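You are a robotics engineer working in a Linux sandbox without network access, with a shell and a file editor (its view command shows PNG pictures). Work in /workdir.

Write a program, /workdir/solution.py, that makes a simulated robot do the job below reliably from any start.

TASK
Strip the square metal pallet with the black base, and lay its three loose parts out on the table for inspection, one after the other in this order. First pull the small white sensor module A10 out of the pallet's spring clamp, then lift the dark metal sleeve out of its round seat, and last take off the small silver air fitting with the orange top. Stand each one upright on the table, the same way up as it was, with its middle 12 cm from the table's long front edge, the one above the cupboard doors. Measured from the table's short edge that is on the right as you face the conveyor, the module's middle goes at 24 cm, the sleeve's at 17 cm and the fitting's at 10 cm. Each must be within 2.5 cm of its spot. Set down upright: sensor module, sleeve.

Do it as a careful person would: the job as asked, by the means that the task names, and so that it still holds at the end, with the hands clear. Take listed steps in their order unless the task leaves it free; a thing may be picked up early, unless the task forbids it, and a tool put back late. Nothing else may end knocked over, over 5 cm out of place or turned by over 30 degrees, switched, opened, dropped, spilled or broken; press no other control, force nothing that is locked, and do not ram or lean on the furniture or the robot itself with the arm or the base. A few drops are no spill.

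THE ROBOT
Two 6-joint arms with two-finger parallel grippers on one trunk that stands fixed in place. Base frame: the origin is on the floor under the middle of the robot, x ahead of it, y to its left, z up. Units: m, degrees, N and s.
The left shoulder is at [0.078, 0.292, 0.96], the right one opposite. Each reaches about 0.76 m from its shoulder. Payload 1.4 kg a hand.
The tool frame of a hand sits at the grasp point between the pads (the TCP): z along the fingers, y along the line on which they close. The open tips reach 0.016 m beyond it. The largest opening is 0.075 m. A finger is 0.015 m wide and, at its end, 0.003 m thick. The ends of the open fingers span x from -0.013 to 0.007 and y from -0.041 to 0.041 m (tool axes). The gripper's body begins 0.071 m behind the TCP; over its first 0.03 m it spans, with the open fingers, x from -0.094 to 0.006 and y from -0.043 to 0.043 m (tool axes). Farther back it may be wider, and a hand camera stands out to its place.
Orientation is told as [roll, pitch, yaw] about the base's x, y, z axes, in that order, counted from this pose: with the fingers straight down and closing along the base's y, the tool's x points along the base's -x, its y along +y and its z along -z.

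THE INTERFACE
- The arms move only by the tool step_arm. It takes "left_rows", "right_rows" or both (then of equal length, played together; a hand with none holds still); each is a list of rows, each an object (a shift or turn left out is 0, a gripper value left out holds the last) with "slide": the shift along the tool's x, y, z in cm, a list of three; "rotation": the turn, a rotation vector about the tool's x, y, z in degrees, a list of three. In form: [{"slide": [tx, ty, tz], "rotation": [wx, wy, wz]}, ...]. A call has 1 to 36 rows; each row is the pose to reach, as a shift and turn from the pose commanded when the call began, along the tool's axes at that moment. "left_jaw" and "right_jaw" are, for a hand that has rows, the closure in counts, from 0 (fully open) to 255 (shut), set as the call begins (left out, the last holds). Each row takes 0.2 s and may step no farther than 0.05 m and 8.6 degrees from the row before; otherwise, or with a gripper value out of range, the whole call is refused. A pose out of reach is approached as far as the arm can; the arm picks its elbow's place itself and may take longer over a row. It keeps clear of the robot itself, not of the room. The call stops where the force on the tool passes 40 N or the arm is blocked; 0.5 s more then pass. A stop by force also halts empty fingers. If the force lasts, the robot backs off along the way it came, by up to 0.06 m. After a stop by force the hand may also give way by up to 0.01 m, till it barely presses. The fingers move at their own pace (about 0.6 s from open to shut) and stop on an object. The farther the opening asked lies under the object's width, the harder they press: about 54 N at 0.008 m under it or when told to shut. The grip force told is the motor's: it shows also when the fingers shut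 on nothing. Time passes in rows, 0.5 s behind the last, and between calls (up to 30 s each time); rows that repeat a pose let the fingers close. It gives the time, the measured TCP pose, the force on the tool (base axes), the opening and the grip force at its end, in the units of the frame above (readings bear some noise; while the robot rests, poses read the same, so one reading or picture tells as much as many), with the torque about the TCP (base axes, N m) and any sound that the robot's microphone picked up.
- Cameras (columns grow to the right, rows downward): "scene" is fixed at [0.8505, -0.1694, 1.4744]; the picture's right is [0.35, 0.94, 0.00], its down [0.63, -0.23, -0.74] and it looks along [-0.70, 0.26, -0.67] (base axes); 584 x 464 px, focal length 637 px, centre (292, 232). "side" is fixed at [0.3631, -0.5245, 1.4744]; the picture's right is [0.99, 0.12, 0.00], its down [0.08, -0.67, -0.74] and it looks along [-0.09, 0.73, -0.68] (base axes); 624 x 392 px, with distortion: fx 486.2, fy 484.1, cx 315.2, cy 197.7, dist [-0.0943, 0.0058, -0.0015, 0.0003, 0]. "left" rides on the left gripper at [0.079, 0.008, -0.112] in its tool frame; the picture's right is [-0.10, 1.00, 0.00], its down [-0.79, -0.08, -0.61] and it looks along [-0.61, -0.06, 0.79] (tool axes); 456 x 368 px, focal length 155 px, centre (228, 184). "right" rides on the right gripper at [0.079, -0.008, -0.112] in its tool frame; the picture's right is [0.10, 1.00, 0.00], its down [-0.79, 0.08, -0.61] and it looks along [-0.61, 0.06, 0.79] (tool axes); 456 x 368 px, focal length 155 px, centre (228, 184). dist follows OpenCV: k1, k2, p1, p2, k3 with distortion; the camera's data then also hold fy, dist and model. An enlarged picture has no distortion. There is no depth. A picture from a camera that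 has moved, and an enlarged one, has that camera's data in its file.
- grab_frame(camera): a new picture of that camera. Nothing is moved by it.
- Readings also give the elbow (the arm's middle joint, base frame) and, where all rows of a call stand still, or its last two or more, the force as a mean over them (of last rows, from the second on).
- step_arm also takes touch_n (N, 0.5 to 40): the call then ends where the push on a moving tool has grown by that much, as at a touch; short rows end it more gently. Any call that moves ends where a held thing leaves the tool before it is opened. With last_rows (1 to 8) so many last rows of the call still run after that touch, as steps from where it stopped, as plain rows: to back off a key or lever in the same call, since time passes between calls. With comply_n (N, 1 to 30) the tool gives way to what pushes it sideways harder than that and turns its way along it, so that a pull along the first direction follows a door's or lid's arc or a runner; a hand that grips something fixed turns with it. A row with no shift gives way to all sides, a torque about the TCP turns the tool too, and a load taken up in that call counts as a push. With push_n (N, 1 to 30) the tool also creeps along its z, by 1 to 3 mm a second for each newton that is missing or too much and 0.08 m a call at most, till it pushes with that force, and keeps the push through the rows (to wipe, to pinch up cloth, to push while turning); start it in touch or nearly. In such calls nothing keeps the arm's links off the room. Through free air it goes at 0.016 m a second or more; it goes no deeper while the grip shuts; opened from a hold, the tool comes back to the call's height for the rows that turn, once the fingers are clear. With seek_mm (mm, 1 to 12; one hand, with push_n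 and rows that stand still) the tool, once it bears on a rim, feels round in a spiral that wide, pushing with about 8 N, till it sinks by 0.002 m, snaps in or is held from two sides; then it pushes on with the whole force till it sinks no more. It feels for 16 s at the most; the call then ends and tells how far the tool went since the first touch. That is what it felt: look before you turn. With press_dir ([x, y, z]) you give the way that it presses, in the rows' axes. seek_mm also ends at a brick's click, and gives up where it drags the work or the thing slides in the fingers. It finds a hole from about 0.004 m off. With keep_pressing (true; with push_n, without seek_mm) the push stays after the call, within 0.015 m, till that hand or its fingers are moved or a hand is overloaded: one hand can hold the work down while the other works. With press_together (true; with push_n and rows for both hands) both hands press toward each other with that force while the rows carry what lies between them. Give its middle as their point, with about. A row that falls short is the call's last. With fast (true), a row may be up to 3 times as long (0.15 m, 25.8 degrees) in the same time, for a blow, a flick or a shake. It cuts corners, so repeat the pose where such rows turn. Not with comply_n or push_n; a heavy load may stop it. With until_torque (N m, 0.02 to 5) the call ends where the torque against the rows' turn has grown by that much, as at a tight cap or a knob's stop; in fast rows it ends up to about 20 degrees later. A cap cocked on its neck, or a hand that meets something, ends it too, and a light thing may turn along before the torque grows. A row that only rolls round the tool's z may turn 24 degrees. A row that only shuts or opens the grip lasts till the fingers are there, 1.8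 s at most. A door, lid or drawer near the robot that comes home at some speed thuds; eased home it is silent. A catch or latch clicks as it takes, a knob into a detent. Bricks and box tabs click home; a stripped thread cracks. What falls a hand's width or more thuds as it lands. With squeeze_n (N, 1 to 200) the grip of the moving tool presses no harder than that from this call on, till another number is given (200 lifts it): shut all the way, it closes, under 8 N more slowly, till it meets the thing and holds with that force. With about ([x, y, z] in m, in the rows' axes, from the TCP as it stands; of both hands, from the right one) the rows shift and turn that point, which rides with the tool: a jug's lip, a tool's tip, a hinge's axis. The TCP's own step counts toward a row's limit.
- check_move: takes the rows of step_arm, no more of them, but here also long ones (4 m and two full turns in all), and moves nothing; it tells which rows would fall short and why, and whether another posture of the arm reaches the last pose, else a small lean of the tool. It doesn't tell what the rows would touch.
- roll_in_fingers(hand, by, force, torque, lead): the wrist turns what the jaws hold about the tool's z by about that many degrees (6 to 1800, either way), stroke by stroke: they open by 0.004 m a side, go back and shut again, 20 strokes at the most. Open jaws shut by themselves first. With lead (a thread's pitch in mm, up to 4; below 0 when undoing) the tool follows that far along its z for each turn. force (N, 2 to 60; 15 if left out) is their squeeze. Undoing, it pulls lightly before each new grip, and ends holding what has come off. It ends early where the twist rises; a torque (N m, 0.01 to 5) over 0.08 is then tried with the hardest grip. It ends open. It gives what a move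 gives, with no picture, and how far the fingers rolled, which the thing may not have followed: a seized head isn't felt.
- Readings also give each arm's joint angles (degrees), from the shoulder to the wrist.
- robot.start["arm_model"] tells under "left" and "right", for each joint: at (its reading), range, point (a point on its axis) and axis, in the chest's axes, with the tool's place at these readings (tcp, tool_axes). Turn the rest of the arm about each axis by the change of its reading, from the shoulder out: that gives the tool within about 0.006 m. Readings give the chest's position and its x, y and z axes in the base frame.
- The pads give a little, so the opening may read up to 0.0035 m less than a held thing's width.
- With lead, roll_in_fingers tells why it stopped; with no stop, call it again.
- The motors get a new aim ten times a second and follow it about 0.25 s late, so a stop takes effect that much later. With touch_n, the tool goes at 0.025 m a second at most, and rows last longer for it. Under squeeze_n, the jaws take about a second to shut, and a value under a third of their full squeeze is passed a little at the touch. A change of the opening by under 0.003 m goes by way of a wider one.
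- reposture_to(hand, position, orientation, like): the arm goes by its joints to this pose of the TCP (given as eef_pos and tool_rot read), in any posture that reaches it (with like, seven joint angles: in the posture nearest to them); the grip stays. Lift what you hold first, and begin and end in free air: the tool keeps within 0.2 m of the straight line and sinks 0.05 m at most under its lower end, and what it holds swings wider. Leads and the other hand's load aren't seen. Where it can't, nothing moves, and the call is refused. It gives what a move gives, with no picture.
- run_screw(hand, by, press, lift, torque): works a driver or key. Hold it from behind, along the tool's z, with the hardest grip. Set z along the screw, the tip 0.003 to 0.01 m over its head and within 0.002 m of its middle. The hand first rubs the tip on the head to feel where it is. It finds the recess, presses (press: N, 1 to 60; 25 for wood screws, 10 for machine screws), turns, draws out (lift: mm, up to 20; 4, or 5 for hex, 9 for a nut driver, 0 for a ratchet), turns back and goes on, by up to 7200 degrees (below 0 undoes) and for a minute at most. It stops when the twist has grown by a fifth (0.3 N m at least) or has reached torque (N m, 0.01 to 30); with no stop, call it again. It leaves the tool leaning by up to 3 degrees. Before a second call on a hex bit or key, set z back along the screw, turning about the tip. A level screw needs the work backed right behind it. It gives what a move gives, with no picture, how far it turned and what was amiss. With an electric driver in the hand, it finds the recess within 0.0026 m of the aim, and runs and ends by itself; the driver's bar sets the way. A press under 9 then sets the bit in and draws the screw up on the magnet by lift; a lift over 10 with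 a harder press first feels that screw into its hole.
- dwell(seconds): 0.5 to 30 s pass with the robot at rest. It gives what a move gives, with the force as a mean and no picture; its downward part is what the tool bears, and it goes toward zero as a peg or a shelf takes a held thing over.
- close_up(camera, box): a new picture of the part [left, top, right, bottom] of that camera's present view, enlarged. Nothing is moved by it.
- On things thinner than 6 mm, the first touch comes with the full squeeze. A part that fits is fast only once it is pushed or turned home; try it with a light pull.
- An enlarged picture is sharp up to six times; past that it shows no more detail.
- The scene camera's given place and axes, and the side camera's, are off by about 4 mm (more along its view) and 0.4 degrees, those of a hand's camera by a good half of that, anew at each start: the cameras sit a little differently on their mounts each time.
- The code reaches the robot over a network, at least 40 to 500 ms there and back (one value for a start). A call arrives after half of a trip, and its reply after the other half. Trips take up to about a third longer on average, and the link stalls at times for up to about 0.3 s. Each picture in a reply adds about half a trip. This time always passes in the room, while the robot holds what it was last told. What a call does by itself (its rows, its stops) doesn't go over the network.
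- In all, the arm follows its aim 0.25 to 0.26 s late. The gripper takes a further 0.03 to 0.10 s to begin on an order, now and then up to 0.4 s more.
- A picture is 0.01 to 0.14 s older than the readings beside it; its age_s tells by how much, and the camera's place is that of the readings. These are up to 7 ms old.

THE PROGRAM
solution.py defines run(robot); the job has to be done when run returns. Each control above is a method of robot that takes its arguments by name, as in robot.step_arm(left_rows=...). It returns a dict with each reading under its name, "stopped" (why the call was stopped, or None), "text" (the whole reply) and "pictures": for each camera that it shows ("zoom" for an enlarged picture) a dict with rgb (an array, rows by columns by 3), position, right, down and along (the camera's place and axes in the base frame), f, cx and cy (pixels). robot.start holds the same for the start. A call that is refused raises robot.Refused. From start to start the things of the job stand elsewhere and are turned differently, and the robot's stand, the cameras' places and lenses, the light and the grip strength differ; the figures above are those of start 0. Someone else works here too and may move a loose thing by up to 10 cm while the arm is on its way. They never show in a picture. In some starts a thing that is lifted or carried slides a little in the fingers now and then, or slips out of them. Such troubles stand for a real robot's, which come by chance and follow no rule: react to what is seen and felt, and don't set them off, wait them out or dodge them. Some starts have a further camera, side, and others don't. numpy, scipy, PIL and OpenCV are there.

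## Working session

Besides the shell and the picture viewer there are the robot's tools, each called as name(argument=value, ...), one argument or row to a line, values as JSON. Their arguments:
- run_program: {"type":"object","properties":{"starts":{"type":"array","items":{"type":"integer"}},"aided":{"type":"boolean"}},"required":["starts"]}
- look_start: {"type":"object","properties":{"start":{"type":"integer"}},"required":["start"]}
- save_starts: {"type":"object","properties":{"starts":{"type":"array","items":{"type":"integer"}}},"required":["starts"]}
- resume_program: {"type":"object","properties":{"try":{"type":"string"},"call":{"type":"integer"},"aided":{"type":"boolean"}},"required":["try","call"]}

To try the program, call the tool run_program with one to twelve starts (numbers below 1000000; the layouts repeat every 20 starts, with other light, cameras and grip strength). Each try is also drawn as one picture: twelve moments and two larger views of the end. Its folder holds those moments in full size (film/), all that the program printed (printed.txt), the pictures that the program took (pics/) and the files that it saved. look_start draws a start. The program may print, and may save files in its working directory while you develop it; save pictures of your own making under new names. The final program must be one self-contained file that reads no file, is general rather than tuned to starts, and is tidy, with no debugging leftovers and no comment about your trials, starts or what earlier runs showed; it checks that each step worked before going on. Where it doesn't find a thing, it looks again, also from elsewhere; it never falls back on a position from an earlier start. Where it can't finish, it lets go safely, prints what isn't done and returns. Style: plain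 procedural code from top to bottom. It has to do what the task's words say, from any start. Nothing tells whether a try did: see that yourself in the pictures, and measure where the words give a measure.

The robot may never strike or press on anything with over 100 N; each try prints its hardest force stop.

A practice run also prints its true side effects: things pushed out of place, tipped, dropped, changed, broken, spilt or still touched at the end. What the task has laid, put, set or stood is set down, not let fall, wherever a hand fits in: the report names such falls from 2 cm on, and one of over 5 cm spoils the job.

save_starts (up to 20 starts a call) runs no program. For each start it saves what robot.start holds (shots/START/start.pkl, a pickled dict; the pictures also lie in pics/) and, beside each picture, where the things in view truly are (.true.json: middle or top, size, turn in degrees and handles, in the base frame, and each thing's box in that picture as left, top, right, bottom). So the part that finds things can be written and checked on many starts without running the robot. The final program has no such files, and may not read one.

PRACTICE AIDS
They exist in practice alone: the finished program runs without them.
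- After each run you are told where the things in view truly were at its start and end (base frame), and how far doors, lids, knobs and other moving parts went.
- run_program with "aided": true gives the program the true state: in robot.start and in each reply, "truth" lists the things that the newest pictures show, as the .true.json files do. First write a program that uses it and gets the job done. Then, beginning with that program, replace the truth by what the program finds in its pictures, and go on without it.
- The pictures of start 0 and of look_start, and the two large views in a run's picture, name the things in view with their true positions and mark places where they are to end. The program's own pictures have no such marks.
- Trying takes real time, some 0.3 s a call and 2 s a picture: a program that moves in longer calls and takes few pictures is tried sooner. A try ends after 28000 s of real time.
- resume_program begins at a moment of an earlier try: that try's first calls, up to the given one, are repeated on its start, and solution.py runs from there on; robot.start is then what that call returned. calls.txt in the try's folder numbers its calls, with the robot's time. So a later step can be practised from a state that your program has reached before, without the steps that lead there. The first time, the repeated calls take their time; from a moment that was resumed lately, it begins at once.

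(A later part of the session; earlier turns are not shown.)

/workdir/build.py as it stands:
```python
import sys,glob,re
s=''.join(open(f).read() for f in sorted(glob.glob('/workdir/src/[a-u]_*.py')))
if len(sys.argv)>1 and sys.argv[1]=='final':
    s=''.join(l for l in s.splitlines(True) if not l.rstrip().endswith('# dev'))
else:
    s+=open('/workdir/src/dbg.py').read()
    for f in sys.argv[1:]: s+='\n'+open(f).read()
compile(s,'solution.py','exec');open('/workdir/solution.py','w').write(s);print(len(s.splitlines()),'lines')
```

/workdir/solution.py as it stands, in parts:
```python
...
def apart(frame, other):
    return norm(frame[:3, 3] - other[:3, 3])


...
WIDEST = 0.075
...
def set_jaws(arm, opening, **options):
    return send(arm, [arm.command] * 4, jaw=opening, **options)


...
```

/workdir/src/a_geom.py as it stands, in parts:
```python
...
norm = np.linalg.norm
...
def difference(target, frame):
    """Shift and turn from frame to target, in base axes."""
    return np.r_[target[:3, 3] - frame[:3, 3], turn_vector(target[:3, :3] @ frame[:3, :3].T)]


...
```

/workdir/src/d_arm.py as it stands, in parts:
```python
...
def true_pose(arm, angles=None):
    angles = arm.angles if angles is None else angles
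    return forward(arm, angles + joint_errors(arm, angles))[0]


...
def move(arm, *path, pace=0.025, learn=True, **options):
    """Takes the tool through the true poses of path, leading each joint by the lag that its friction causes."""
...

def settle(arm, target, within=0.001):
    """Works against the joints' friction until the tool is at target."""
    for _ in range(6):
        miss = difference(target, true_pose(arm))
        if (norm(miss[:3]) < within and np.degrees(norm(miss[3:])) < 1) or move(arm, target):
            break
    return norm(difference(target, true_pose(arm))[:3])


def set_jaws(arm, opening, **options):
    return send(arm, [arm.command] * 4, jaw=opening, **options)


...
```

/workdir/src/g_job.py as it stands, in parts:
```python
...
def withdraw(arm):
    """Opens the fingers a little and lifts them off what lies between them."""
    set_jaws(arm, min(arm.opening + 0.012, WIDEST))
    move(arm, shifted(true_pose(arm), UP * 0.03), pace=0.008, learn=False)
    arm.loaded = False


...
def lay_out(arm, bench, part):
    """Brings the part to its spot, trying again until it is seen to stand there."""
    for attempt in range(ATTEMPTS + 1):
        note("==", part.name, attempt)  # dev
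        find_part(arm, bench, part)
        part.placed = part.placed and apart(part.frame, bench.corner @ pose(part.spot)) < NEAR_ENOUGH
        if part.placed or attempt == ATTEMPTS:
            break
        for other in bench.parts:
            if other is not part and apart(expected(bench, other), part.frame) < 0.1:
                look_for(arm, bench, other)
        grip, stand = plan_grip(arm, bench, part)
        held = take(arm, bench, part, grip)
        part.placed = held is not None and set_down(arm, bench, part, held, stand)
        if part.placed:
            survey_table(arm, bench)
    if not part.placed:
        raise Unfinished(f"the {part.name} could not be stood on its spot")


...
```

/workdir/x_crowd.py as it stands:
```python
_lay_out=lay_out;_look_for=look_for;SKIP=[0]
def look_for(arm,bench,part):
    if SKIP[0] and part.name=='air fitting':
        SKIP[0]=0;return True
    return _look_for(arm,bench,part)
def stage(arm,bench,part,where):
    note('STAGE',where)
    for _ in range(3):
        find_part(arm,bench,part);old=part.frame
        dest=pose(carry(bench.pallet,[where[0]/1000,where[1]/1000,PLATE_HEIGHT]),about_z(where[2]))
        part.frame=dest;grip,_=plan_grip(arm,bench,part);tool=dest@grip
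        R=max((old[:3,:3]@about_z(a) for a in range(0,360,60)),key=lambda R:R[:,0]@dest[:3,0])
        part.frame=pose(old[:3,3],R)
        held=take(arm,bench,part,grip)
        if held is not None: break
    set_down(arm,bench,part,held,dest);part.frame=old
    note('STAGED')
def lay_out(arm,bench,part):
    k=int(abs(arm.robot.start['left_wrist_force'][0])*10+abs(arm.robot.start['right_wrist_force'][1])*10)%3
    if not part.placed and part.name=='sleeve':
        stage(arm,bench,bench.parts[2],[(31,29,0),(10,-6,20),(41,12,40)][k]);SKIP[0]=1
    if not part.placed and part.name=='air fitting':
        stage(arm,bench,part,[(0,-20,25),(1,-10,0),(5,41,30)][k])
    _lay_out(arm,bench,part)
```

```bash
cd /workdir; sed -n '/^STAGE /,/^STAGED/p' runs/017_start0/log.txt | head -62 | cut -c1-150
```

```text
STAGE (31, 29, 0)
  91.5 l [471.8 149.4 948.2] [ -0.  -11.5  -0. ] lag [ 3.4 -1.3 -1.3] op 75.00  
sight 0.57 [ 0.   0.1  0.1  0.  -0.   0. ]
see air fitting 0.47 err [-0.2 -0.4  1. ] tilt 0/0
  97.1 l [497.6 193.5 912.9] [ -0.  -42.8  28.8] lag [-1.   0.4  5.1] op 29.90  fit[519, 171, 857]t0y-91.0 
sight 0.64 [ 1.4 -1.3 -0.1 -0.7 -0.2 -0.5]
see air fitting 0.04 err [-0.1 36.6  1. ] tilt 0/0
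  101.9 l [476.1 146.9 950.3] [ -0.2 -12.5   0.2] lag [ 0.7  1.  -2.7] op 74.70  
sight 0.59 [ 0.  -0.5  0.1  0.   0.  -0. ]
see air fitting 0.05 err [11.6 46.1  0.9] tilt 0/0
see air fitting 0.44 err [-0.3 -0.1  0.8] tilt 0/0
  109.2 l [504.8 165.  912.7] [  0.3 -42.8  28.6] lag [0.  0.1 5.3] op 29.70  
sight 0.60 [ 0.3  0.6  0.7  0.  -0.1 -0.1]
see air fitting 0.43 err [-1.3 -0.8  1. ] tilt 0/0
  113.8 l [504.4 164.7 886.4] [  0.7 -42.5  28.2] lag [-2.4 -0.3 -6.3] op 29.70  
  115.1 l [504.7 164.9 887. ] [  0.5 -42.7  28.4] lag [-1.3 -0.2  6.2] op 29.70  
  116.3 l [504.1 164.8 888.6] [ -0.3 -43.1  28.9] lag [-0.8 -0.4  5.7] op 29.70  
see air fitting 0.37 err [-3.2 -2.3  0.9] tilt 0/0
  119.5 l [503.5 165.4 867.6] [  0.4 -42.9  28.3] lag [-2.1  0.2 -5.1] op 29.70  
  120.7 l [504.8 164.1 868.4] [ -0.4 -43.1  29.1] lag [ 1.9 -1.4  1.6] op 29.70  
  121.8 l [503.6 165.8 867.6] [  0.3 -42.9  28.5] lag [-0.5 -0.7 -0.3] op 29.70  
  123.2 l [507.4 164.1 870. ] [ -0.9 -43.6  29.3] lag [-0.4 -1.7 -0.2] op 29.70  
  124.3 l [503.1 164.3 867.7] [  0.2 -42.8  28.6] lag [-1.6  0.4 -3.3] op 29.70  
  125.6 l [503.5 165.8 866.7] [  0.3 -43.   28.4] lag [-1.1 -0.1  0.1] op 29.70  
  126.8 l [506.6 162.8 871.5] [ -0.7 -43.3  29.3] lag [ 1.7 -1.1  1.1] op 29.70  
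blocked
  128.4 l [507.2 162.7 872.3] [ -0.8 -43.3  29.4] lag [ 1.1 -1.   0.3] op 41.60  
  130.2 l [508.1 162.9 905.2] [ -1.4 -43.7  29.8] lag [ 1.9 -1.5  9.6] op 41.60  
  133.4 l [475.9 148.4 952.5] [ -0.2 -12.3   0.3] lag [ 0.1  0.4 -2.9] op 74.70  
sight 0.58 [ 0.   0.1 -0.2 -0.  -0.  -0. ]
see air fitting 0.47 err [-0.6 -0.1  1. ] tilt 0/0
  138.9 l [501.6 166.7 912.9] [  0.8 -42.6  28.2] lag [ 0.9 -0.5  5.2] op 29.70  
sight 0.59 [ 0.1  0.1 -0.3  0.1  0.   0. ]
see air fitting 0.42 err [-1.9 -1.1  1.2] tilt 0/0
  144.0 l [502.5 164.8 888.8] [  0.4 -42.9  28.3] lag [-1.2 -1.  -5.9] op 29.70  
  145.2 l [504.4 163.6 892.5] [ -0.2 -43.2  28.8] lag [ 1.9 -1.2  0.7] op 29.70  
  146.4 l [503.8 164.3 890.4] [ -0.2 -43.   28.8] lag [-1.3  0.3 -5.4] op 29.70  
see air fitting 0.26 err [-4.6 -2.   1.2] tilt 0/0
  149.8 l [503.3 164.1 870.5] [  0.3 -42.9  28.5] lag [-1.4  1.1 -5.7] op 29.70  
  150.9 l [503.4 164.1 868. ] [ -0.1 -43.1  28.8] lag [-1.1  0.5 -4.6] op 29.70  
  153.4 l [503.2 164.2 867.9] [  0.2 -43.1  28.4] lag [-0.9  0.4 -4.5] op 12.00  
  155.2 l [502.4 164.7 879.5] [  0.3 -43.1  28.4] lag [ 2.3 -1.2  9.4] op 12.00  fit[518, 172, 868]t0y-91.0 
  156.9 l [501.6 166.  911.7] [  0.4 -43.   28.3] lag [ 2.3 -2.6 10.1] op 12.00  fit[516, 172, 899]t0y-91.0 
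  158.5 l [476.8 173.4 899.6] [ -0.1 -42.8  29.7] lag [-0.3  0.1 -2.6] op 12.00  fit[492, 182, 888]t0y-90.0 
held air fitting 0.40 change [  0.4   0.4  -1.2   0.3 -10.5  -0.1] err [-4.5 -3.6  2.3] tilt 10/0
  160.4 l [477.6 173.1 882.5] [ -0.1 -42.8  29.8] lag [-1.   0.2 -3.9] op 12.00  fit[493, 181, 871]t0y-90.0 
  161.4 l [477.1 173.2 879.1] [ -0.1 -42.7  29.7] lag [-0.5  0.1 -3.5] op 12.00  fit[493, 181, 868]t0y-90.0 
  162.4 l [477.7 172.4 877.5] [ -0.2 -42.9  29.9] lag [-1.1  0.9 -5. ] op 12.00  fit[493, 181, 866]t0y-90.0 
  163.4 l [478.5 172.  876.4] [ -0.5 -43.1  30.1] lag [-1.8  1.3 -7. ] op 12.00  fit[494, 181, 866]t1y-90.0 
  164.4 l [480.5 171.7 875.3] [ -1.  -43.5  30.5] lag [-3.7  1.7 -9.1] op 12.00  slv[481, 162, 859]t1y-90.0 fit[496, 180, 865]t1y-90.0 
  165.5 l [482.5 171.7 875. ] [ -1.3 -44.1  31. ] lag [ -5.6   1.7 -12. ] op 12.00  slv[482, 162, 859]t6y-92.0 fit[499, 181, 865]t2y-90.0 
  166.5 l [482.5 171.6 875.4] [ -1.3 -44.1  31. ] lag [-5.6  1.8 -8.3] op 12.00  fit[499, 181, 864]t2y-90.0 
touch [ 5.6 -1.3  8.1 -0.4 -1.4  0.1]
  168.3 l [480.6 172.7 873.5] [ -0.7 -43.8  30.6] lag [-3.8  0.7 -6.3] op 23.90  slv[481, 162, 858]t0y-93.0 fit[499, 181, 857]t0y-90.0 
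  170.1 l [481.4 173.1 904.8] [ -0.6 -43.9  30.6] lag [ 1.3 -1.2  8.1] op 23.90  
STAGED
STAGE (0, -20, 25)
  242.5 l [476.6 149.2 951.1] [ -0.3 -12.1   0.1] lag [ 0.  -0.  -1.9] op 74.50  
sight 0.60 [-0.4 -1.6 -0.   0.2  0.  -0.2]
see air fitting 0.48 err [-0.5 -0.4  0.9] tilt 0/0
  248.9 l [490.5 180.6 919.1] [  0.5 -26.8 -29.4] lag [0.4 0.9 4.1] op 30.40  
sight 0.59 [ 0.4 -2.2  0.6 -0.3 -0.2  0.1]
```

```bash
cd /workdir; python - <<'E'
p='src/d_arm.py';s=open(p).read()
a=s.index('def settle');b=s.index('def set_jaws')
print(s[a:b])
s=s[:a]+'''def settle(arm, target, within=0.001):
    """Works against the joints' friction until the tool is at target, asking less each time; returns what is left."""
    for slack in np.linspace(1, 2.5, 6):
        miss = difference(target, true_pose(arm)) / slack
        if (norm(miss[:3]) < within and np.degrees(norm(miss[3:])) < 1) or move(arm, target):
            break
    return norm(difference(target, true_pose(arm))[:3])


'''+s[b:]
open(p,'w').write(s)
s=open('x_crowd.py').read()
s=s.replace("if not part.placed and part.name=='sleeve':","if False:").replace("[(0,-20,25),(1,-10,0),(5,41,30)]","[(-3,-15,0),(0,-10,0),(-2,20,15)]")
open('x_crowd2.py','w').write(s)
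E
python build.py x_crowd2.py
```

```text
def settle(arm, target, within=0.001):
    """Works against the joints' friction until the tool is at target."""
    for _ in range(6):
        miss = difference(target, true_pose(arm))
        if (norm(miss[:3]) < within and np.degrees(norm(miss[3:])) < 1) or move(arm, target):
            break
    return norm(difference(target, true_pose(arm))[:3])



1173 lines
```

run_program(
  starts=[0,2,5],
  aided=true,
)

```text
start 0: the program ran to its end; ended at 244 s after 156 calls; force stops 0; side effects: none; picture: runs/018_start0/film.png
truly, at the start (base frame, m): sensor module middle [0.43, 0.146, 0.872], turned -90.0 degrees; machine table front strip top [0.418, 0.9, 0.8], turned -90.0 degrees; worn lens sleeve middle [0.481, 0.162, 0.858], turned -90.0 degrees; air fitting middle [0.51, 0.2, 0.857], turned -90.0 degrees; nest jaw middle [0.44, 0.115, 0.852], slid to 0.0004 (shut 0.0, open 0.006); workpiece pallet middle [0.46, 0.15, 0.835], turned -90.0 degrees; start button middle [0.592, -0.075, 0.853], slid to -0.0 (shut 0.0, open 0.003); timer dial middle [0.594, 0.02, 0.859], turned to -60.0 degrees (shut -60.0, open 60.0); curing box middle [0.665, -0.025, 0.828], turned -90.0 degrees; emergency stop button middle [0.61, 0.328, 0.881], slid to 0.0 (shut 0.0, open 0.007); curing box lid middle [0.699, -0.025, 0.884], turned to -0.0 degrees (shut 0.0, open 105.0); feed button middle [0.594, 0.395, 0.855], slid to -0.0 (shut 0.0, open 0.003); green pass box middle [0.63, 0.225, 0.817], turned -88.0 degrees; red reject box middle [0.634, 0.125, 0.817], turned -93.0 degrees; curing box cord middle [0.721, -0.152, 0.823]; return button middle [0.594, 0.448, 0.855], slid to -0.0 (shut 0.0, open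 0.003)
truly, at the end (base frame, m): sensor module middle [0.41, 0.023, 0.814], turned -130.0 degrees; machine table front strip top [0.418, 0.9, 0.8], turned -90.0 degrees; worn lens sleeve middle [0.41, -0.045, 0.811], turned -118.0 degrees; air fitting middle [0.409, -0.112, 0.81], turned -142.0 degrees; nest jaw middle [0.44, 0.115, 0.852], slid to -0.0 (shut 0.0, open 0.006); workpiece pallet middle [0.46, 0.15, 0.835], turned -90.0 degrees; timer dial middle [0.594, 0.02, 0.859], turned to -60.0 degrees (shut -60.0, open 60.0); start button middle [0.592, -0.075, 0.853], slid to -0.0 (shut 0.0, open 0.003); curing box middle [0.665, -0.025, 0.828], turned -90.0 degrees; red reject box middle [0.634, 0.125, 0.817], turned -93.0 degrees; curing box lid middle [0.699, -0.025, 0.884], turned to -0.0 degrees (shut 0.0, open 105.0); green pass box middle [0.63, 0.225, 0.817], turned -88.0 degrees; curing box cord middle [0.721, -0.152, 0.823]
truly, parts that move: nest jaw slides from 0 (shut) to 6 (open) mm: 0.4 at the start, -0 to 0.6 on the way, -0 at the end; start button slides from 0 (shut) to 3 (open) mm: -0 at the start, -0 to -0 on the way, -0 at the end; timer dial turns from -60 (shut) to 60 (open) degrees: -60 at the start, -60 to -60 on the way, -60 at the end; emergency stop button slides from 0 (shut) to 7 (open) mm: 0 at the start, 0 to 0 on the way, 0 at the end; curing box lid turns from 0 (shut) to 105 (open) degrees: -0 at the start, -0 to -0 on the way, -0 at the end; feed button slides from 0 (shut) to 3 (open) mm: -0 at the start, -0 to -0 on the way, -0 at the end; return button slides from 0 (shut) to 3 (open) mm: -0 at the start, -0 to -0 on the way, -0 at the end; test button slides from 0 (shut) to 3 (open) mm: -0 at the start, -0 to -0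 on the way, -0 at the end
All three parts stand on their spots.

start 2: the program ran to its end; ended at 201 s after 155 calls; force stops 0; side effects: none; picture: runs/018_start2/film.png
truly, at the start (base frame, m): sensor module middle [0.38, 0.096, 0.872], turned -90.0 degrees; machine table front strip top [0.368, 0.85, 0.8], turned -90.0 degrees; worn lens sleeve middle [0.431, 0.112, 0.858], turned -90.0 degrees; air fitting middle [0.46, 0.15, 0.857], turned -90.0 degrees; nest jaw middle [0.39, 0.065, 0.852], slid to 0.0004 (shut 0.0, open 0.006); workpiece pallet middle [0.41, 0.1, 0.835], turned -90.0 degrees; emergency stop button middle [0.56, 0.278, 0.881], slid to 0.0 (shut 0.0, open 0.007); start button middle [0.542, -0.125, 0.853], slid to -0.0 (shut 0.0, open 0.003); timer dial middle [0.544, -0.03, 0.859], turned to -60.0 degrees (shut -60.0, open 60.0); feed button middle [0.544, 0.345, 0.855], slid to -0.0 (shut 0.0, open 0.003); green pass box middle [0.58, 0.175, 0.817], turned -88.0 degrees; red reject box middle [0.584, 0.075, 0.817], turned -93.0 degrees; return button middle [0.544, 0.398, 0.855], slid to -0.0 (shut 0.0, open 0.003); main switch middle [0.65, 0.278, 0.862], turned to 90.0 degrees (shut 0.0, open 90.0); curing box middle [0.615, -0.075, 0.828], turned -90.0 degrees; nest switch middle [0.595, 0.4, 0.861], turned to 0.0 degrees (shut 0.0, open 90.0)
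truly, at the end (base frame, m): sensor module middle [0.357, -0.037, 0.814], turned -140.0 degrees; machine table front strip top [0.368, 0.85, 0.8], turned -90.0 degrees; worn lens sleeve middle [0.361, -0.103, 0.811], turned -111.0 degrees; air fitting middle [0.36, -0.171, 0.81], turned -147.0 degrees; nest jaw middle [0.39, 0.065, 0.852], slid to -0.0 (shut 0.0, open 0.006); workpiece pallet middle [0.41, 0.1, 0.835], turned -90.0 degrees; timer dial middle [0.544, -0.03, 0.859], turned to -60.0 degrees (shut -60.0, open 60.0); start button middle [0.542, -0.125, 0.853], slid to -0.0 (shut 0.0, open 0.003); curing box middle [0.615, -0.075, 0.828], turned -90.0 degrees; red reject box middle [0.584, 0.075, 0.817], turned -93.0 degrees; curing box lid middle [0.649, -0.075, 0.884], turned to -0.0 degrees (shut 0.0, open 105.0); green pass box middle [0.58, 0.175, 0.817], turned -88.0 degrees; curing box cord middle [0.671, -0.202, 0.823]; emergency stop button middle [0.56, 0.278, 0.881], slid to 0.0 (shut 0.0, open 0.007)
truly, parts that move: nest jaw slides from 0 (shut) to 6 (open) mm: 0.4 at the start, -0 to 0.6 on the way, -0 at the end; emergency stop button slides from 0 (shut) to 7 (open) mm: 0 at the start, 0 to 0 on the way, 0 at the end; start button slides from 0 (shut) to 3 (open) mm: -0 at the start, -0 to -0 on the way, -0 at the end; timer dial turns from -60 (shut) to 60 (open) degrees: -60 at the start, -60 to -60 on the way, -60 at the end; feed button slides from 0 (shut) to 3 (open) mm: -0 at the start, -0 to -0 on the way, -0 at the end; return button slides from 0 (shut) to 3 (open) mm: -0 at the start, -0 to -0 on the way, -0 at the end; main switch turns from 0 (shut) to 90 (open) degrees: 90 at the start, 90 to 90 on the way, 90 at the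 end; nest switch turns from 0 (shut) to 90 (open) degrees: 0 at the start, 0 to 0 on the way, 0 at the end
All three parts stand on their spots.

start 5: the program ran to its end; ended at 204 s after 153 calls; force stops 0; side effects: none; picture: runs/018_start5/film.png
truly, at the start (base frame, m): sensor module middle [0.38, 0.096, 0.872], turned -90.0 degrees; worn lens sleeve middle [0.431, 0.112, 0.858], turned -90.0 degrees; air fitting middle [0.46, 0.15, 0.857], turned -90.0 degrees; nest jaw middle [0.39, 0.065, 0.852], slid to 0.0004 (shut 0.0, open 0.006); workpiece pallet middle [0.41, 0.1, 0.835], turned -90.0 degrees; start button middle [0.542, -0.125, 0.853], slid to -0.0 (shut 0.0, open 0.003); timer dial middle [0.544, -0.03, 0.859], turned to -60.0 degrees (shut -60.0, open 60.0); emergency stop button middle [0.56, 0.278, 0.881], slid to 0.0 (shut 0.0, open 0.007); curing box middle [0.615, -0.075, 0.828], turned -90.0 degrees; green pass box middle [0.58, 0.175, 0.817], turned -88.0 degrees; curing box lid middle [0.649, -0.075, 0.884], turned to -0.0 degrees (shut 0.0, open 105.0); feed button middle [0.544, 0.345, 0.855], slid to -0.0 (shut 0.0, open 0.003); red reject box middle [0.584, 0.075, 0.817], turned -93.0 degrees; return button middle [0.544, 0.398, 0.855], slid to -0.0 (shut 0.0, open 0.003); curing box cord middle [0.671, -0.202, 0.823]; main switch middle [0.65, 0.278, 0.862], turned to 90.0 degrees (shut 0.0, open 90.0)
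truly, at the end (base frame, m): sensor module middle [0.362, -0.034, 0.814], turned -140.0 degrees; worn lens sleeve middle [0.361, -0.103, 0.811], turned -112.0 degrees; air fitting middle [0.361, -0.169, 0.81], turned -119.0 degrees; nest jaw middle [0.39, 0.065, 0.852], slid to -0.0 (shut 0.0, open 0.006); workpiece pallet middle [0.41, 0.1, 0.835], turned -90.0 degrees; timer dial middle [0.544, -0.03, 0.859], turned to -60.0 degrees (shut -60.0, open 60.0); start button middle [0.542, -0.125, 0.853], slid to -0.0 (shut 0.0, open 0.003); curing box middle [0.615, -0.075, 0.828], turned -90.0 degrees; red reject box middle [0.584, 0.075, 0.817], turned -93.0 degrees; curing box lid middle [0.649, -0.075, 0.884], turned to -0.0 degrees (shut 0.0, open 105.0); green pass box middle [0.58, 0.175, 0.817], turned -88.0 degrees; curing box cord middle [0.671, -0.202, 0.823]
truly, parts that move: nest jaw slides from 0 (shut) to 6 (open) mm: 0.4 at the start, -0 to 0.6 on the way, -0 at the end; start button slides from 0 (shut) to 3 (open) mm: -0 at the start, -0 to -0 on the way, -0 at the end; timer dial turns from -60 (shut) to 60 (open) degrees: -60 at the start, -60 to -60 on the way, -60 at the end; emergency stop button slides from 0 (shut) to 7 (open) mm: 0 at the start, 0 to 0 on the way, 0 at the end; curing box lid turns from 0 (shut) to 105 (open) degrees: -0 at the start, -0 to -0 on the way, -0 at the end; feed button slides from 0 (shut) to 3 (open) mm: -0 at the start, -0 to -0 on the way, -0 at the end; return button slides from 0 (shut) to 3 (open) mm: -0 at the start, -0 to -0 on the way, -0 at the end; main switch turns from 0 (shut) to 90 (open) degrees: 90 at the start, 90 to 90 on the way, 90 at the end
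All three parts stand on their spots.
```

```bash
cd /workdir; for s in 0 2 5; do echo "--- $s"; sed -n '/^STAGE /,/^STAGED/p' runs/018_start$s/log.txt | tail -5 | cut -c1-140;  sed -n '/^STAGED/,/^== air fitting 1/p' runs/018_start$s/log.txt | grep -v '^corner\|^sight' | cut -c1-140 | grep -v 'op 7[45]' | head -16; done
```

```text
--- 0
  178.2 l [449.4 133.  876.8] [ -0.  -27.1   0. ] lag [-2.   2.3 -4.3] op 13.60  
touch [ 1.  -0.9  0.6 -0.1 -0.2  0.1]
  179.9 l [449.5 132.6 876.5] [ -0.  -27.2  -0.1] lag [-2.1  2.6 -4. ] op 25.50  fit[459, 135, 857]t0y-90.0 
  181.7 l [450.  132.6 907.8] [  0.  -27.2  -0.2] lag [ 0.5 -2.1  8. ] op 25.50  
STAGED
STAGED
== air fitting 0
see air fitting 0.05 err [71.1 72.9  1. ] tilt 0/0
see air fitting 0.40 err [0.5 0.2 0.8] tilt 0/0
  191.3 l [450.5 134.2 921.6] [ -0.3 -27.    1.6] lag [-0.8 -1.   2.9] op 29.90  
see air fitting 0.45 err [0.3 0.2 0.8] tilt 0/0
  196.7 l [449.3 133.5 897.8] [ -0.3 -26.9   1.7] lag [-0.6 -0.  -5.5] op 29.90  
see air fitting 0.39 err [-2.  -0.7  0.8] tilt 0/0
  199.8 l [451.4 134.3 878. ] [  0.2 -27.1   1.9] lag [-1.5  2.  -4.9] op 29.90  
  201.0 l [450.8 132.8 876.7] [ -0.  -27.2   1.7] lag [-1.7  0.5 -2. ] op 29.90  
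  202.2 l [451.4 134.7 876.3] [ -0.  -27.1   1.9] lag [-2.7  0.8 -2.9] op 29.90  
  204.6 l [451.3 134.7 876.2] [ -0.  -27.1   1.9] lag [-2.6  0.8 -2.8] op 13.80  fit[459, 136, 857]t0y-90.0 
  206.4 l [450.8 134.9 886.8] [  0.  -27.2   1.8] lag [ 2.1 -1.5  9.4] op 13.80  fit[458, 136, 867]t0y-90.0 
  208.0 l [451.  134.8 920.9] [ -0.  -27.    1.8] lag [ 1.2 -1.   8.3] op 13.80  fit[459, 136, 901]t0y-90.0 
  212.2 l [ 404.3 -118.   865.4] [  0.2 -27.2 -49.8] lag [-2.3  0.9 -8.7] op 13.80  fit[411, -115, 845]t1y-141.0 
held air fitting 0.40 change [-2.7 -0.3  5.3  0.  -0.6  0. ] err [ 3.9 -7.8 -1.5] tilt 1/1
--- 2
  148.7 l [402.9  95.5 871.6] [  0.  -27.3  -0.1] lag [-2.3  2.8 -4.8] op 13.70  
touch [ 0.5  0.2  0.6  0.  -0.  -0.1]
  150.1 l [402.7  95.4 871.4] [  0.  -27.3  -0.1] lag [-2.1  2.9 -4.6] op 25.70  
  151.7 l [402.4  95.1 902.1] [ -0.3 -27.5   0.1] lag [ 2.  -0.3  7.6] op 25.70  
STAGED
STAGED
== air fitting 0
see air fitting 0.05 err [69.7 70.2  1.1] tilt 0/0
see air fitting 0.41 err [0.5 0.3 0.8] tilt 0/0
  160.1 l [402.2  94.1 917.6] [ -0.2 -27.   -2.6] lag [-0.1 -0.5  2.7] op 29.60  
see air fitting 0.46 err [0.1 0.3 0.9] tilt 0/0
  163.6 l [401.8  95.  891.9] [  0.1 -26.9  -2.9] lag [-1.2 -0.4 -4.9] op 29.60  
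  164.6 l [402.   93.2 893.4] [ -0.2 -26.9  -3.1] lag [ 2.  -1.5  3.6] op 29.60  
see air fitting 0.42 err [0.6 0.7 0.9] tilt 0/0
  167.0 l [402.8  93.6 874.3] [ -0.1 -27.   -3. ] lag [-1.1  2.  -5.3] op 29.60  
  168.0 l [402.6  93.6 871.3] [ -0.2 -27.   -3.1] lag [-1.6  1.4 -5.3] op 29.60  
  169.9 l [402.3  94.5 869.8] [  0. -27.  -3.] lag [-1.3  0.5 -3.8] op 13.70  fit[411, 88, 857]t0y-91.0 
  171.5 l [402.2  93.6 882.2] [  0.  -27.   -3.1] lag [ 2.3 -0.1  7.9] op 13.70  fit[410, 88, 870]t0y-91.0 
  172.9 l [402.8  94.4 915.8] [ -0.2 -27.2  -2.9] lag [1.5 0.2 7.4] op 13.70  fit[410, 88, 904]t0y-90.0 
  177.3 l [ 355.5 -159.5  857.4] [  0.2 -26.9 -59.8] lag [-1.4  0.1 -7. ] op 13.70  fit[359, -168, 840]t1y-147.0 
held air fitting 0.40 change [-0.7  0.  -0.7 -0.2  0.6  0.2] err [ 2.9 -0.4  6.5] tilt 1/1
--- 5
  150.7 l [407.1 123.2 875.3] [ -0.  -27.3  -5. ] lag [-2.7 -0.3 -4. ] op 12.10  
touch [ 1.7 -1.3  0.5 -0.1 -0.   0. ]
  152.3 l [406.6 123.8 874.6] [ -0.  -27.2  -5.1] lag [-2.2 -0.9 -3.3] op 23.90  fit[411, 119, 857]t0y-66.0 
  153.9 l [405.8 124.2 902.7] [  0.2 -26.8  -5.1] lag [ 2.1 -2.   7. ] op 23.90  
STAGED
STAGED
== air fitting 0
see air fitting 0.06 err [68.5 39.2  1. ] tilt 0/0
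see air fitting 0.42 err [0.5 0.3 0.9] tilt 0/0
  163.9 l [410.3 122.8 920.1] [  0.1 -27.3  -7.4] lag [-1.2 -1.   2.8] op 29.50  
see air fitting 0.47 err [0.  0.4 1. ] tilt 0/0
  167.0 l [407.5 124.7 896.2] [  0.1 -26.6  -7.1] lag [-0.4 -0.4 -6.3] op 29.50  
  168.0 l [408.4 123.  897.4] [  0.2 -27.1  -7.3] lag [ 4.4 -2.2  4.3] op 29.50  
see air fitting 0.45 err [ 0.2 -0.2  1.1] tilt 0/0
  170.2 l [408.1 124.4 876.5] [ -0.1 -26.8  -6.9] lag [-0.5  0.2 -5. ] op 29.50  
  171.2 l [407.8 123.7 874.6] [  0.2 -27.   -7.2] lag [ 0.1 -0.3 -3. ] op 29.50  
  173.4 l [408.2 124.1 874.8] [  0.2 -27.1  -7.1] lag [-0.3 -0.7 -3.2] op 12.10  
  175.0 l [409.6 122.6 890. ] [  0.1 -27.2  -7.1] lag [ 2.1 -1.5  5.3] op 12.10  fit[413, 118, 872]t0y-66.0 
  176.4 l [409.9 123.9 920.9] [  0.1 -27.1  -7. ] lag [ 1.3 -1.7  7.6] op 12.10  fit[413, 119, 904]t0y-66.0 
  180.8 l [ 359.7 -163.5  870.2] [  0.3 -27.8 -60.1] lag [ -1.3   0.1 -10.2] op 12.10  fit[361, -170, 848]t1y-119.0 
held air fitting 0.40 change [ 0.1  0.1  0.6  0.2  1.2 -0.1] err [ 0.5 -1.8  4.8] tilt 0/1
```

```bash
cd /workdir; python build.py final; cp solution.py final_a.py; grep -n 'dev\|note(\|keep(\|LOG' solution.py; awk 'length>120{print FNR": "$0}' solution.py; sed -n '/planning a grip/,/def see_held/p' solution.py
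```

```text
1083 lines
# ---------------------------------------------------------------- planning a grip

PINCH = np.array([-0.002, 0.0, 0.012])  # the place between the pads at which a part is held, in the tool's frame
HOVER = 0.045
HAND_CORNERS = np.array([(x, y, -0.071) for x in (-0.094, -0.045, 0.006) for y in (-0.043, 0, 0.043)]
                        + [(0.1, y, -0.1) for y in (-0.02, 0.03)])
# Where room is short, the fingers may lean and turn away from their usual pose by so many degrees.
LEANS = (0, -8, 8, 16, 26, 36)
SKEWS = (0, -10, 10, -20, 20, 30)
# Places, counted from the table's corner, where a part can be stood for a while to take a better grip on it.
RESTS = [(0.06, 0.29, 0), (0.06, 0.20, 0), (0.06, 0.48, 0)]


def clearance(bench, part, tool):
    """The least distance from the opened hand to the table, the pallet and the other parts."""
    points = carry(tool, np.vstack([finger_edges(part.opening)(None)[0], HAND_CORNERS]))
    things = [(bench.pallet, PALLET)]
    things += [(other.frame, other.shape) for other in bench.parts if other is not part and other.frame is not None]
    gaps = [(carry(inv(frame), points) @ solid.normals.T - solid.offsets).max(1).min()
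            for frame, shape in things for solid in shape]
    return min(*gaps, points[:, 2].min() - bench.pallet[2, 3])


def handy(arm, bench, part, choices, widest_swing):
    """Of (tool pose, cost) choices, those with room and in reach; first cheap ones pointing away from the shoulder."""
    rated = []
    for tool, cost in choices:
        swing = wrapped(heading(tool[:3, 1]) - 90 - heading(tool[:3, 3] - arm.points[0]))
        room = clearance(bench, part, tool) if abs(swing) < widest_swing else 0
        if room > 0.0005:
            rated.append((tool, cost + (swing / 30) ** 2 + (max(0.004 - room, 0) / 0.0008) ** 2))
    for tool, _ in sorted(rated, key=lambda choice: choice[1]):
        if reachable(arm, tool, shifted(tool, UP * HOVER), aloft(bench, tool)):
            yield tool


def plan_grip(arm, bench, part):
    """The tool's pose in the part's frame for taking it, and the pose to stand it in: on its spot, else on a rest."""
    choices = []
    for side, lean, skew, rise, edge in product(part.sides, LEANS, SKEWS, (0, 0.004), (0, 0.004)):
        pinch = pose(UP * (part.waist + rise), tool_axes(0, part.pitch + lean, side + skew))
        cost = abs(lean) / 8 + abs(skew) / 4 + 600 * (rise + edge)
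        choices.append((part.frame @ pinch @ pose(-PINCH - [edge, 0, 0]), cost))
    for places in ([part.spot], RESTS):
        stands = [bench.corner @ pose(place, about_z(yaw)) for place in places for yaw in range(0, 360, 10)]
        for tool in handy(arm, bench, part, choices, 110):
            grip = inv(part.frame) @ tool
            for end in handy(arm, bench, part, [(stand @ grip, 0) for stand in stands], 35):
                return grip, end @ inv(grip)
    raise Unfinished(f"the hand has no room to take the {part.name}")


# ---------------------------------------------------------------- taking and setting down

SQUEEZE = 30


def holds(arm):
    """Whether the fingers, shut on a part, still have it between them."""
    arm.loaded = arm.loaded and arm.opening > 0.004
    return arm.loaded


def withdraw(arm):
    """Opens the fingers a little and lifts them off what lies between them."""
    set_jaws(arm, min(arm.opening + 0.012, WIDEST))
    move(arm, shifted(true_pose(arm), UP * 0.03), pace=0.008, learn=False)
    arm.loaded = False


def crowded(arm, bench, part, grip):
    """Whether another part has meanwhile been put in the way of the fingers."""
    view = look_at(arm, part.frame, 0.045, 0.025)
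    moved = False
    for other in (other for other in bench.parts if other is not part):
        frame, sureness = best(search_part(view, other, bench.pallet, part.frame[:3, 3], 0.04))
        if sureness > SURE and apart(frame, expected(bench, other)) > 0.008:
            other.frame, moved = frame, True
    return moved and clearance(bench, part, part.frame @ grip) < 0.003


def take(arm, bench, part, grip):
    """Grips the part and lifts it clear; returns its pose in the tool's frame, or None if that did not work."""
    planned = part.frame
    travel(arm, bench, shifted(planned @ grip, UP * HOVER), jaw=part.opening)
    doubt = 0.0002 if sight_pallet(arm, bench, 3) else 0.005
    if not see_part(arm, bench, part, [planned], 0.012, doubt) or apart(part.frame, planned) > 0.015:
        return None
    if crowded(arm, bench, part, grip):
        return None
    seen = part.frame
    move(arm, shifted(seen @ grip, UP * 0.022), pace=0.008)
    settle(arm, shifted(seen @ grip, UP * 0.022), 0.0015)
    if not see_part(arm, bench, part, [seen], 0.008, doubt) or apart(part.frame, seen) > 0.007:
        return None
    if crowded(arm, bench, part, grip):
        return None
    if doubt < 0.001:
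        part.frame = seen
    move(arm, shifted(part.frame @ grip, UP * 0.003), pace=0.005)
    if settle(arm, part.frame @ grip) > 0.004:
        withdraw(arm)
        return None
    set_jaws(arm, 0, squeeze_n=SQUEEZE)
    if not part.widths[0] < arm.opening < part.widths[1]:
        withdraw(arm)
        return None
    arm.loaded, gripped = True, true_pose(arm)
    held = inv(gripped) @ part.frame
    held[1, 3] = 0
    move(arm, shifted(gripped, UP * 0.012), pace=0.004, learn=False)
    if holds(arm):
        move(arm, shifted(gripped, UP * HOVER), pace=0.012)
    return held if holds(arm) else None


def see_held(arm, part, held):
```

```bash
cd /workdir; python - <<'E'
p='src/g_job.py';s=open(p).read()
s=s.replace('''def withdraw(arm):
    """Opens the fingers a little and lifts them off what lies between them."""
    set_jaws(arm, min(arm.opening + 0.012, WIDEST))
''','''def withdraw(arm, opening):
    """Opens the fingers this far and lifts them off what lies between them."""
    set_jaws(arm, opening)
''')
s=s.replace('''- bench.pallet[2, 3])
        withdraw(arm)''','''- bench.pallet[2, 3])
        withdraw(arm, arm.opening + 0.012)''')
s=s.replace('withdraw(arm)','withdraw(arm, part.opening)')
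s=s.replace('''    for other in (other for other in bench.parts if other is not part):
''','''    for other in others(bench, part):
''')
s=s.replace('''    things += [(other.frame, other.shape) for other in bench.parts if other is not part and other.frame is not None]
''','''    things += [(other.frame, other.shape) for other in others(bench, part) if other.frame is not None]
''')
s=s.replace('''        for other in bench.parts:
            if other is not part and apart(expected''','''        for other in others(bench, part):
            if apart(expected''')
s=s.replace('''def clearance(bench''','''def others(bench, part):
    return [other for other in bench.parts if other is not part]


def clearance(bench''')
open(p,'w').write(s)
E
grep -n 'withdraw(\|others(' src/g_job.py; python build.py final; cp solution.py final_a.py
```

```text
192:def others(bench, part):
200:    things += [(other.frame, other.shape) for other in others(bench, part) if other.frame is not None]
246:def withdraw(arm, opening):
257:    for other in others(bench, part):
286:        withdraw(arm, part.opening)
290:        withdraw(arm, part.opening)
347:    withdraw(arm, part.opening)
355:        withdraw(arm, arm.opening + 0.012)
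374:        for other in others(bench, part):
1087 lines
```

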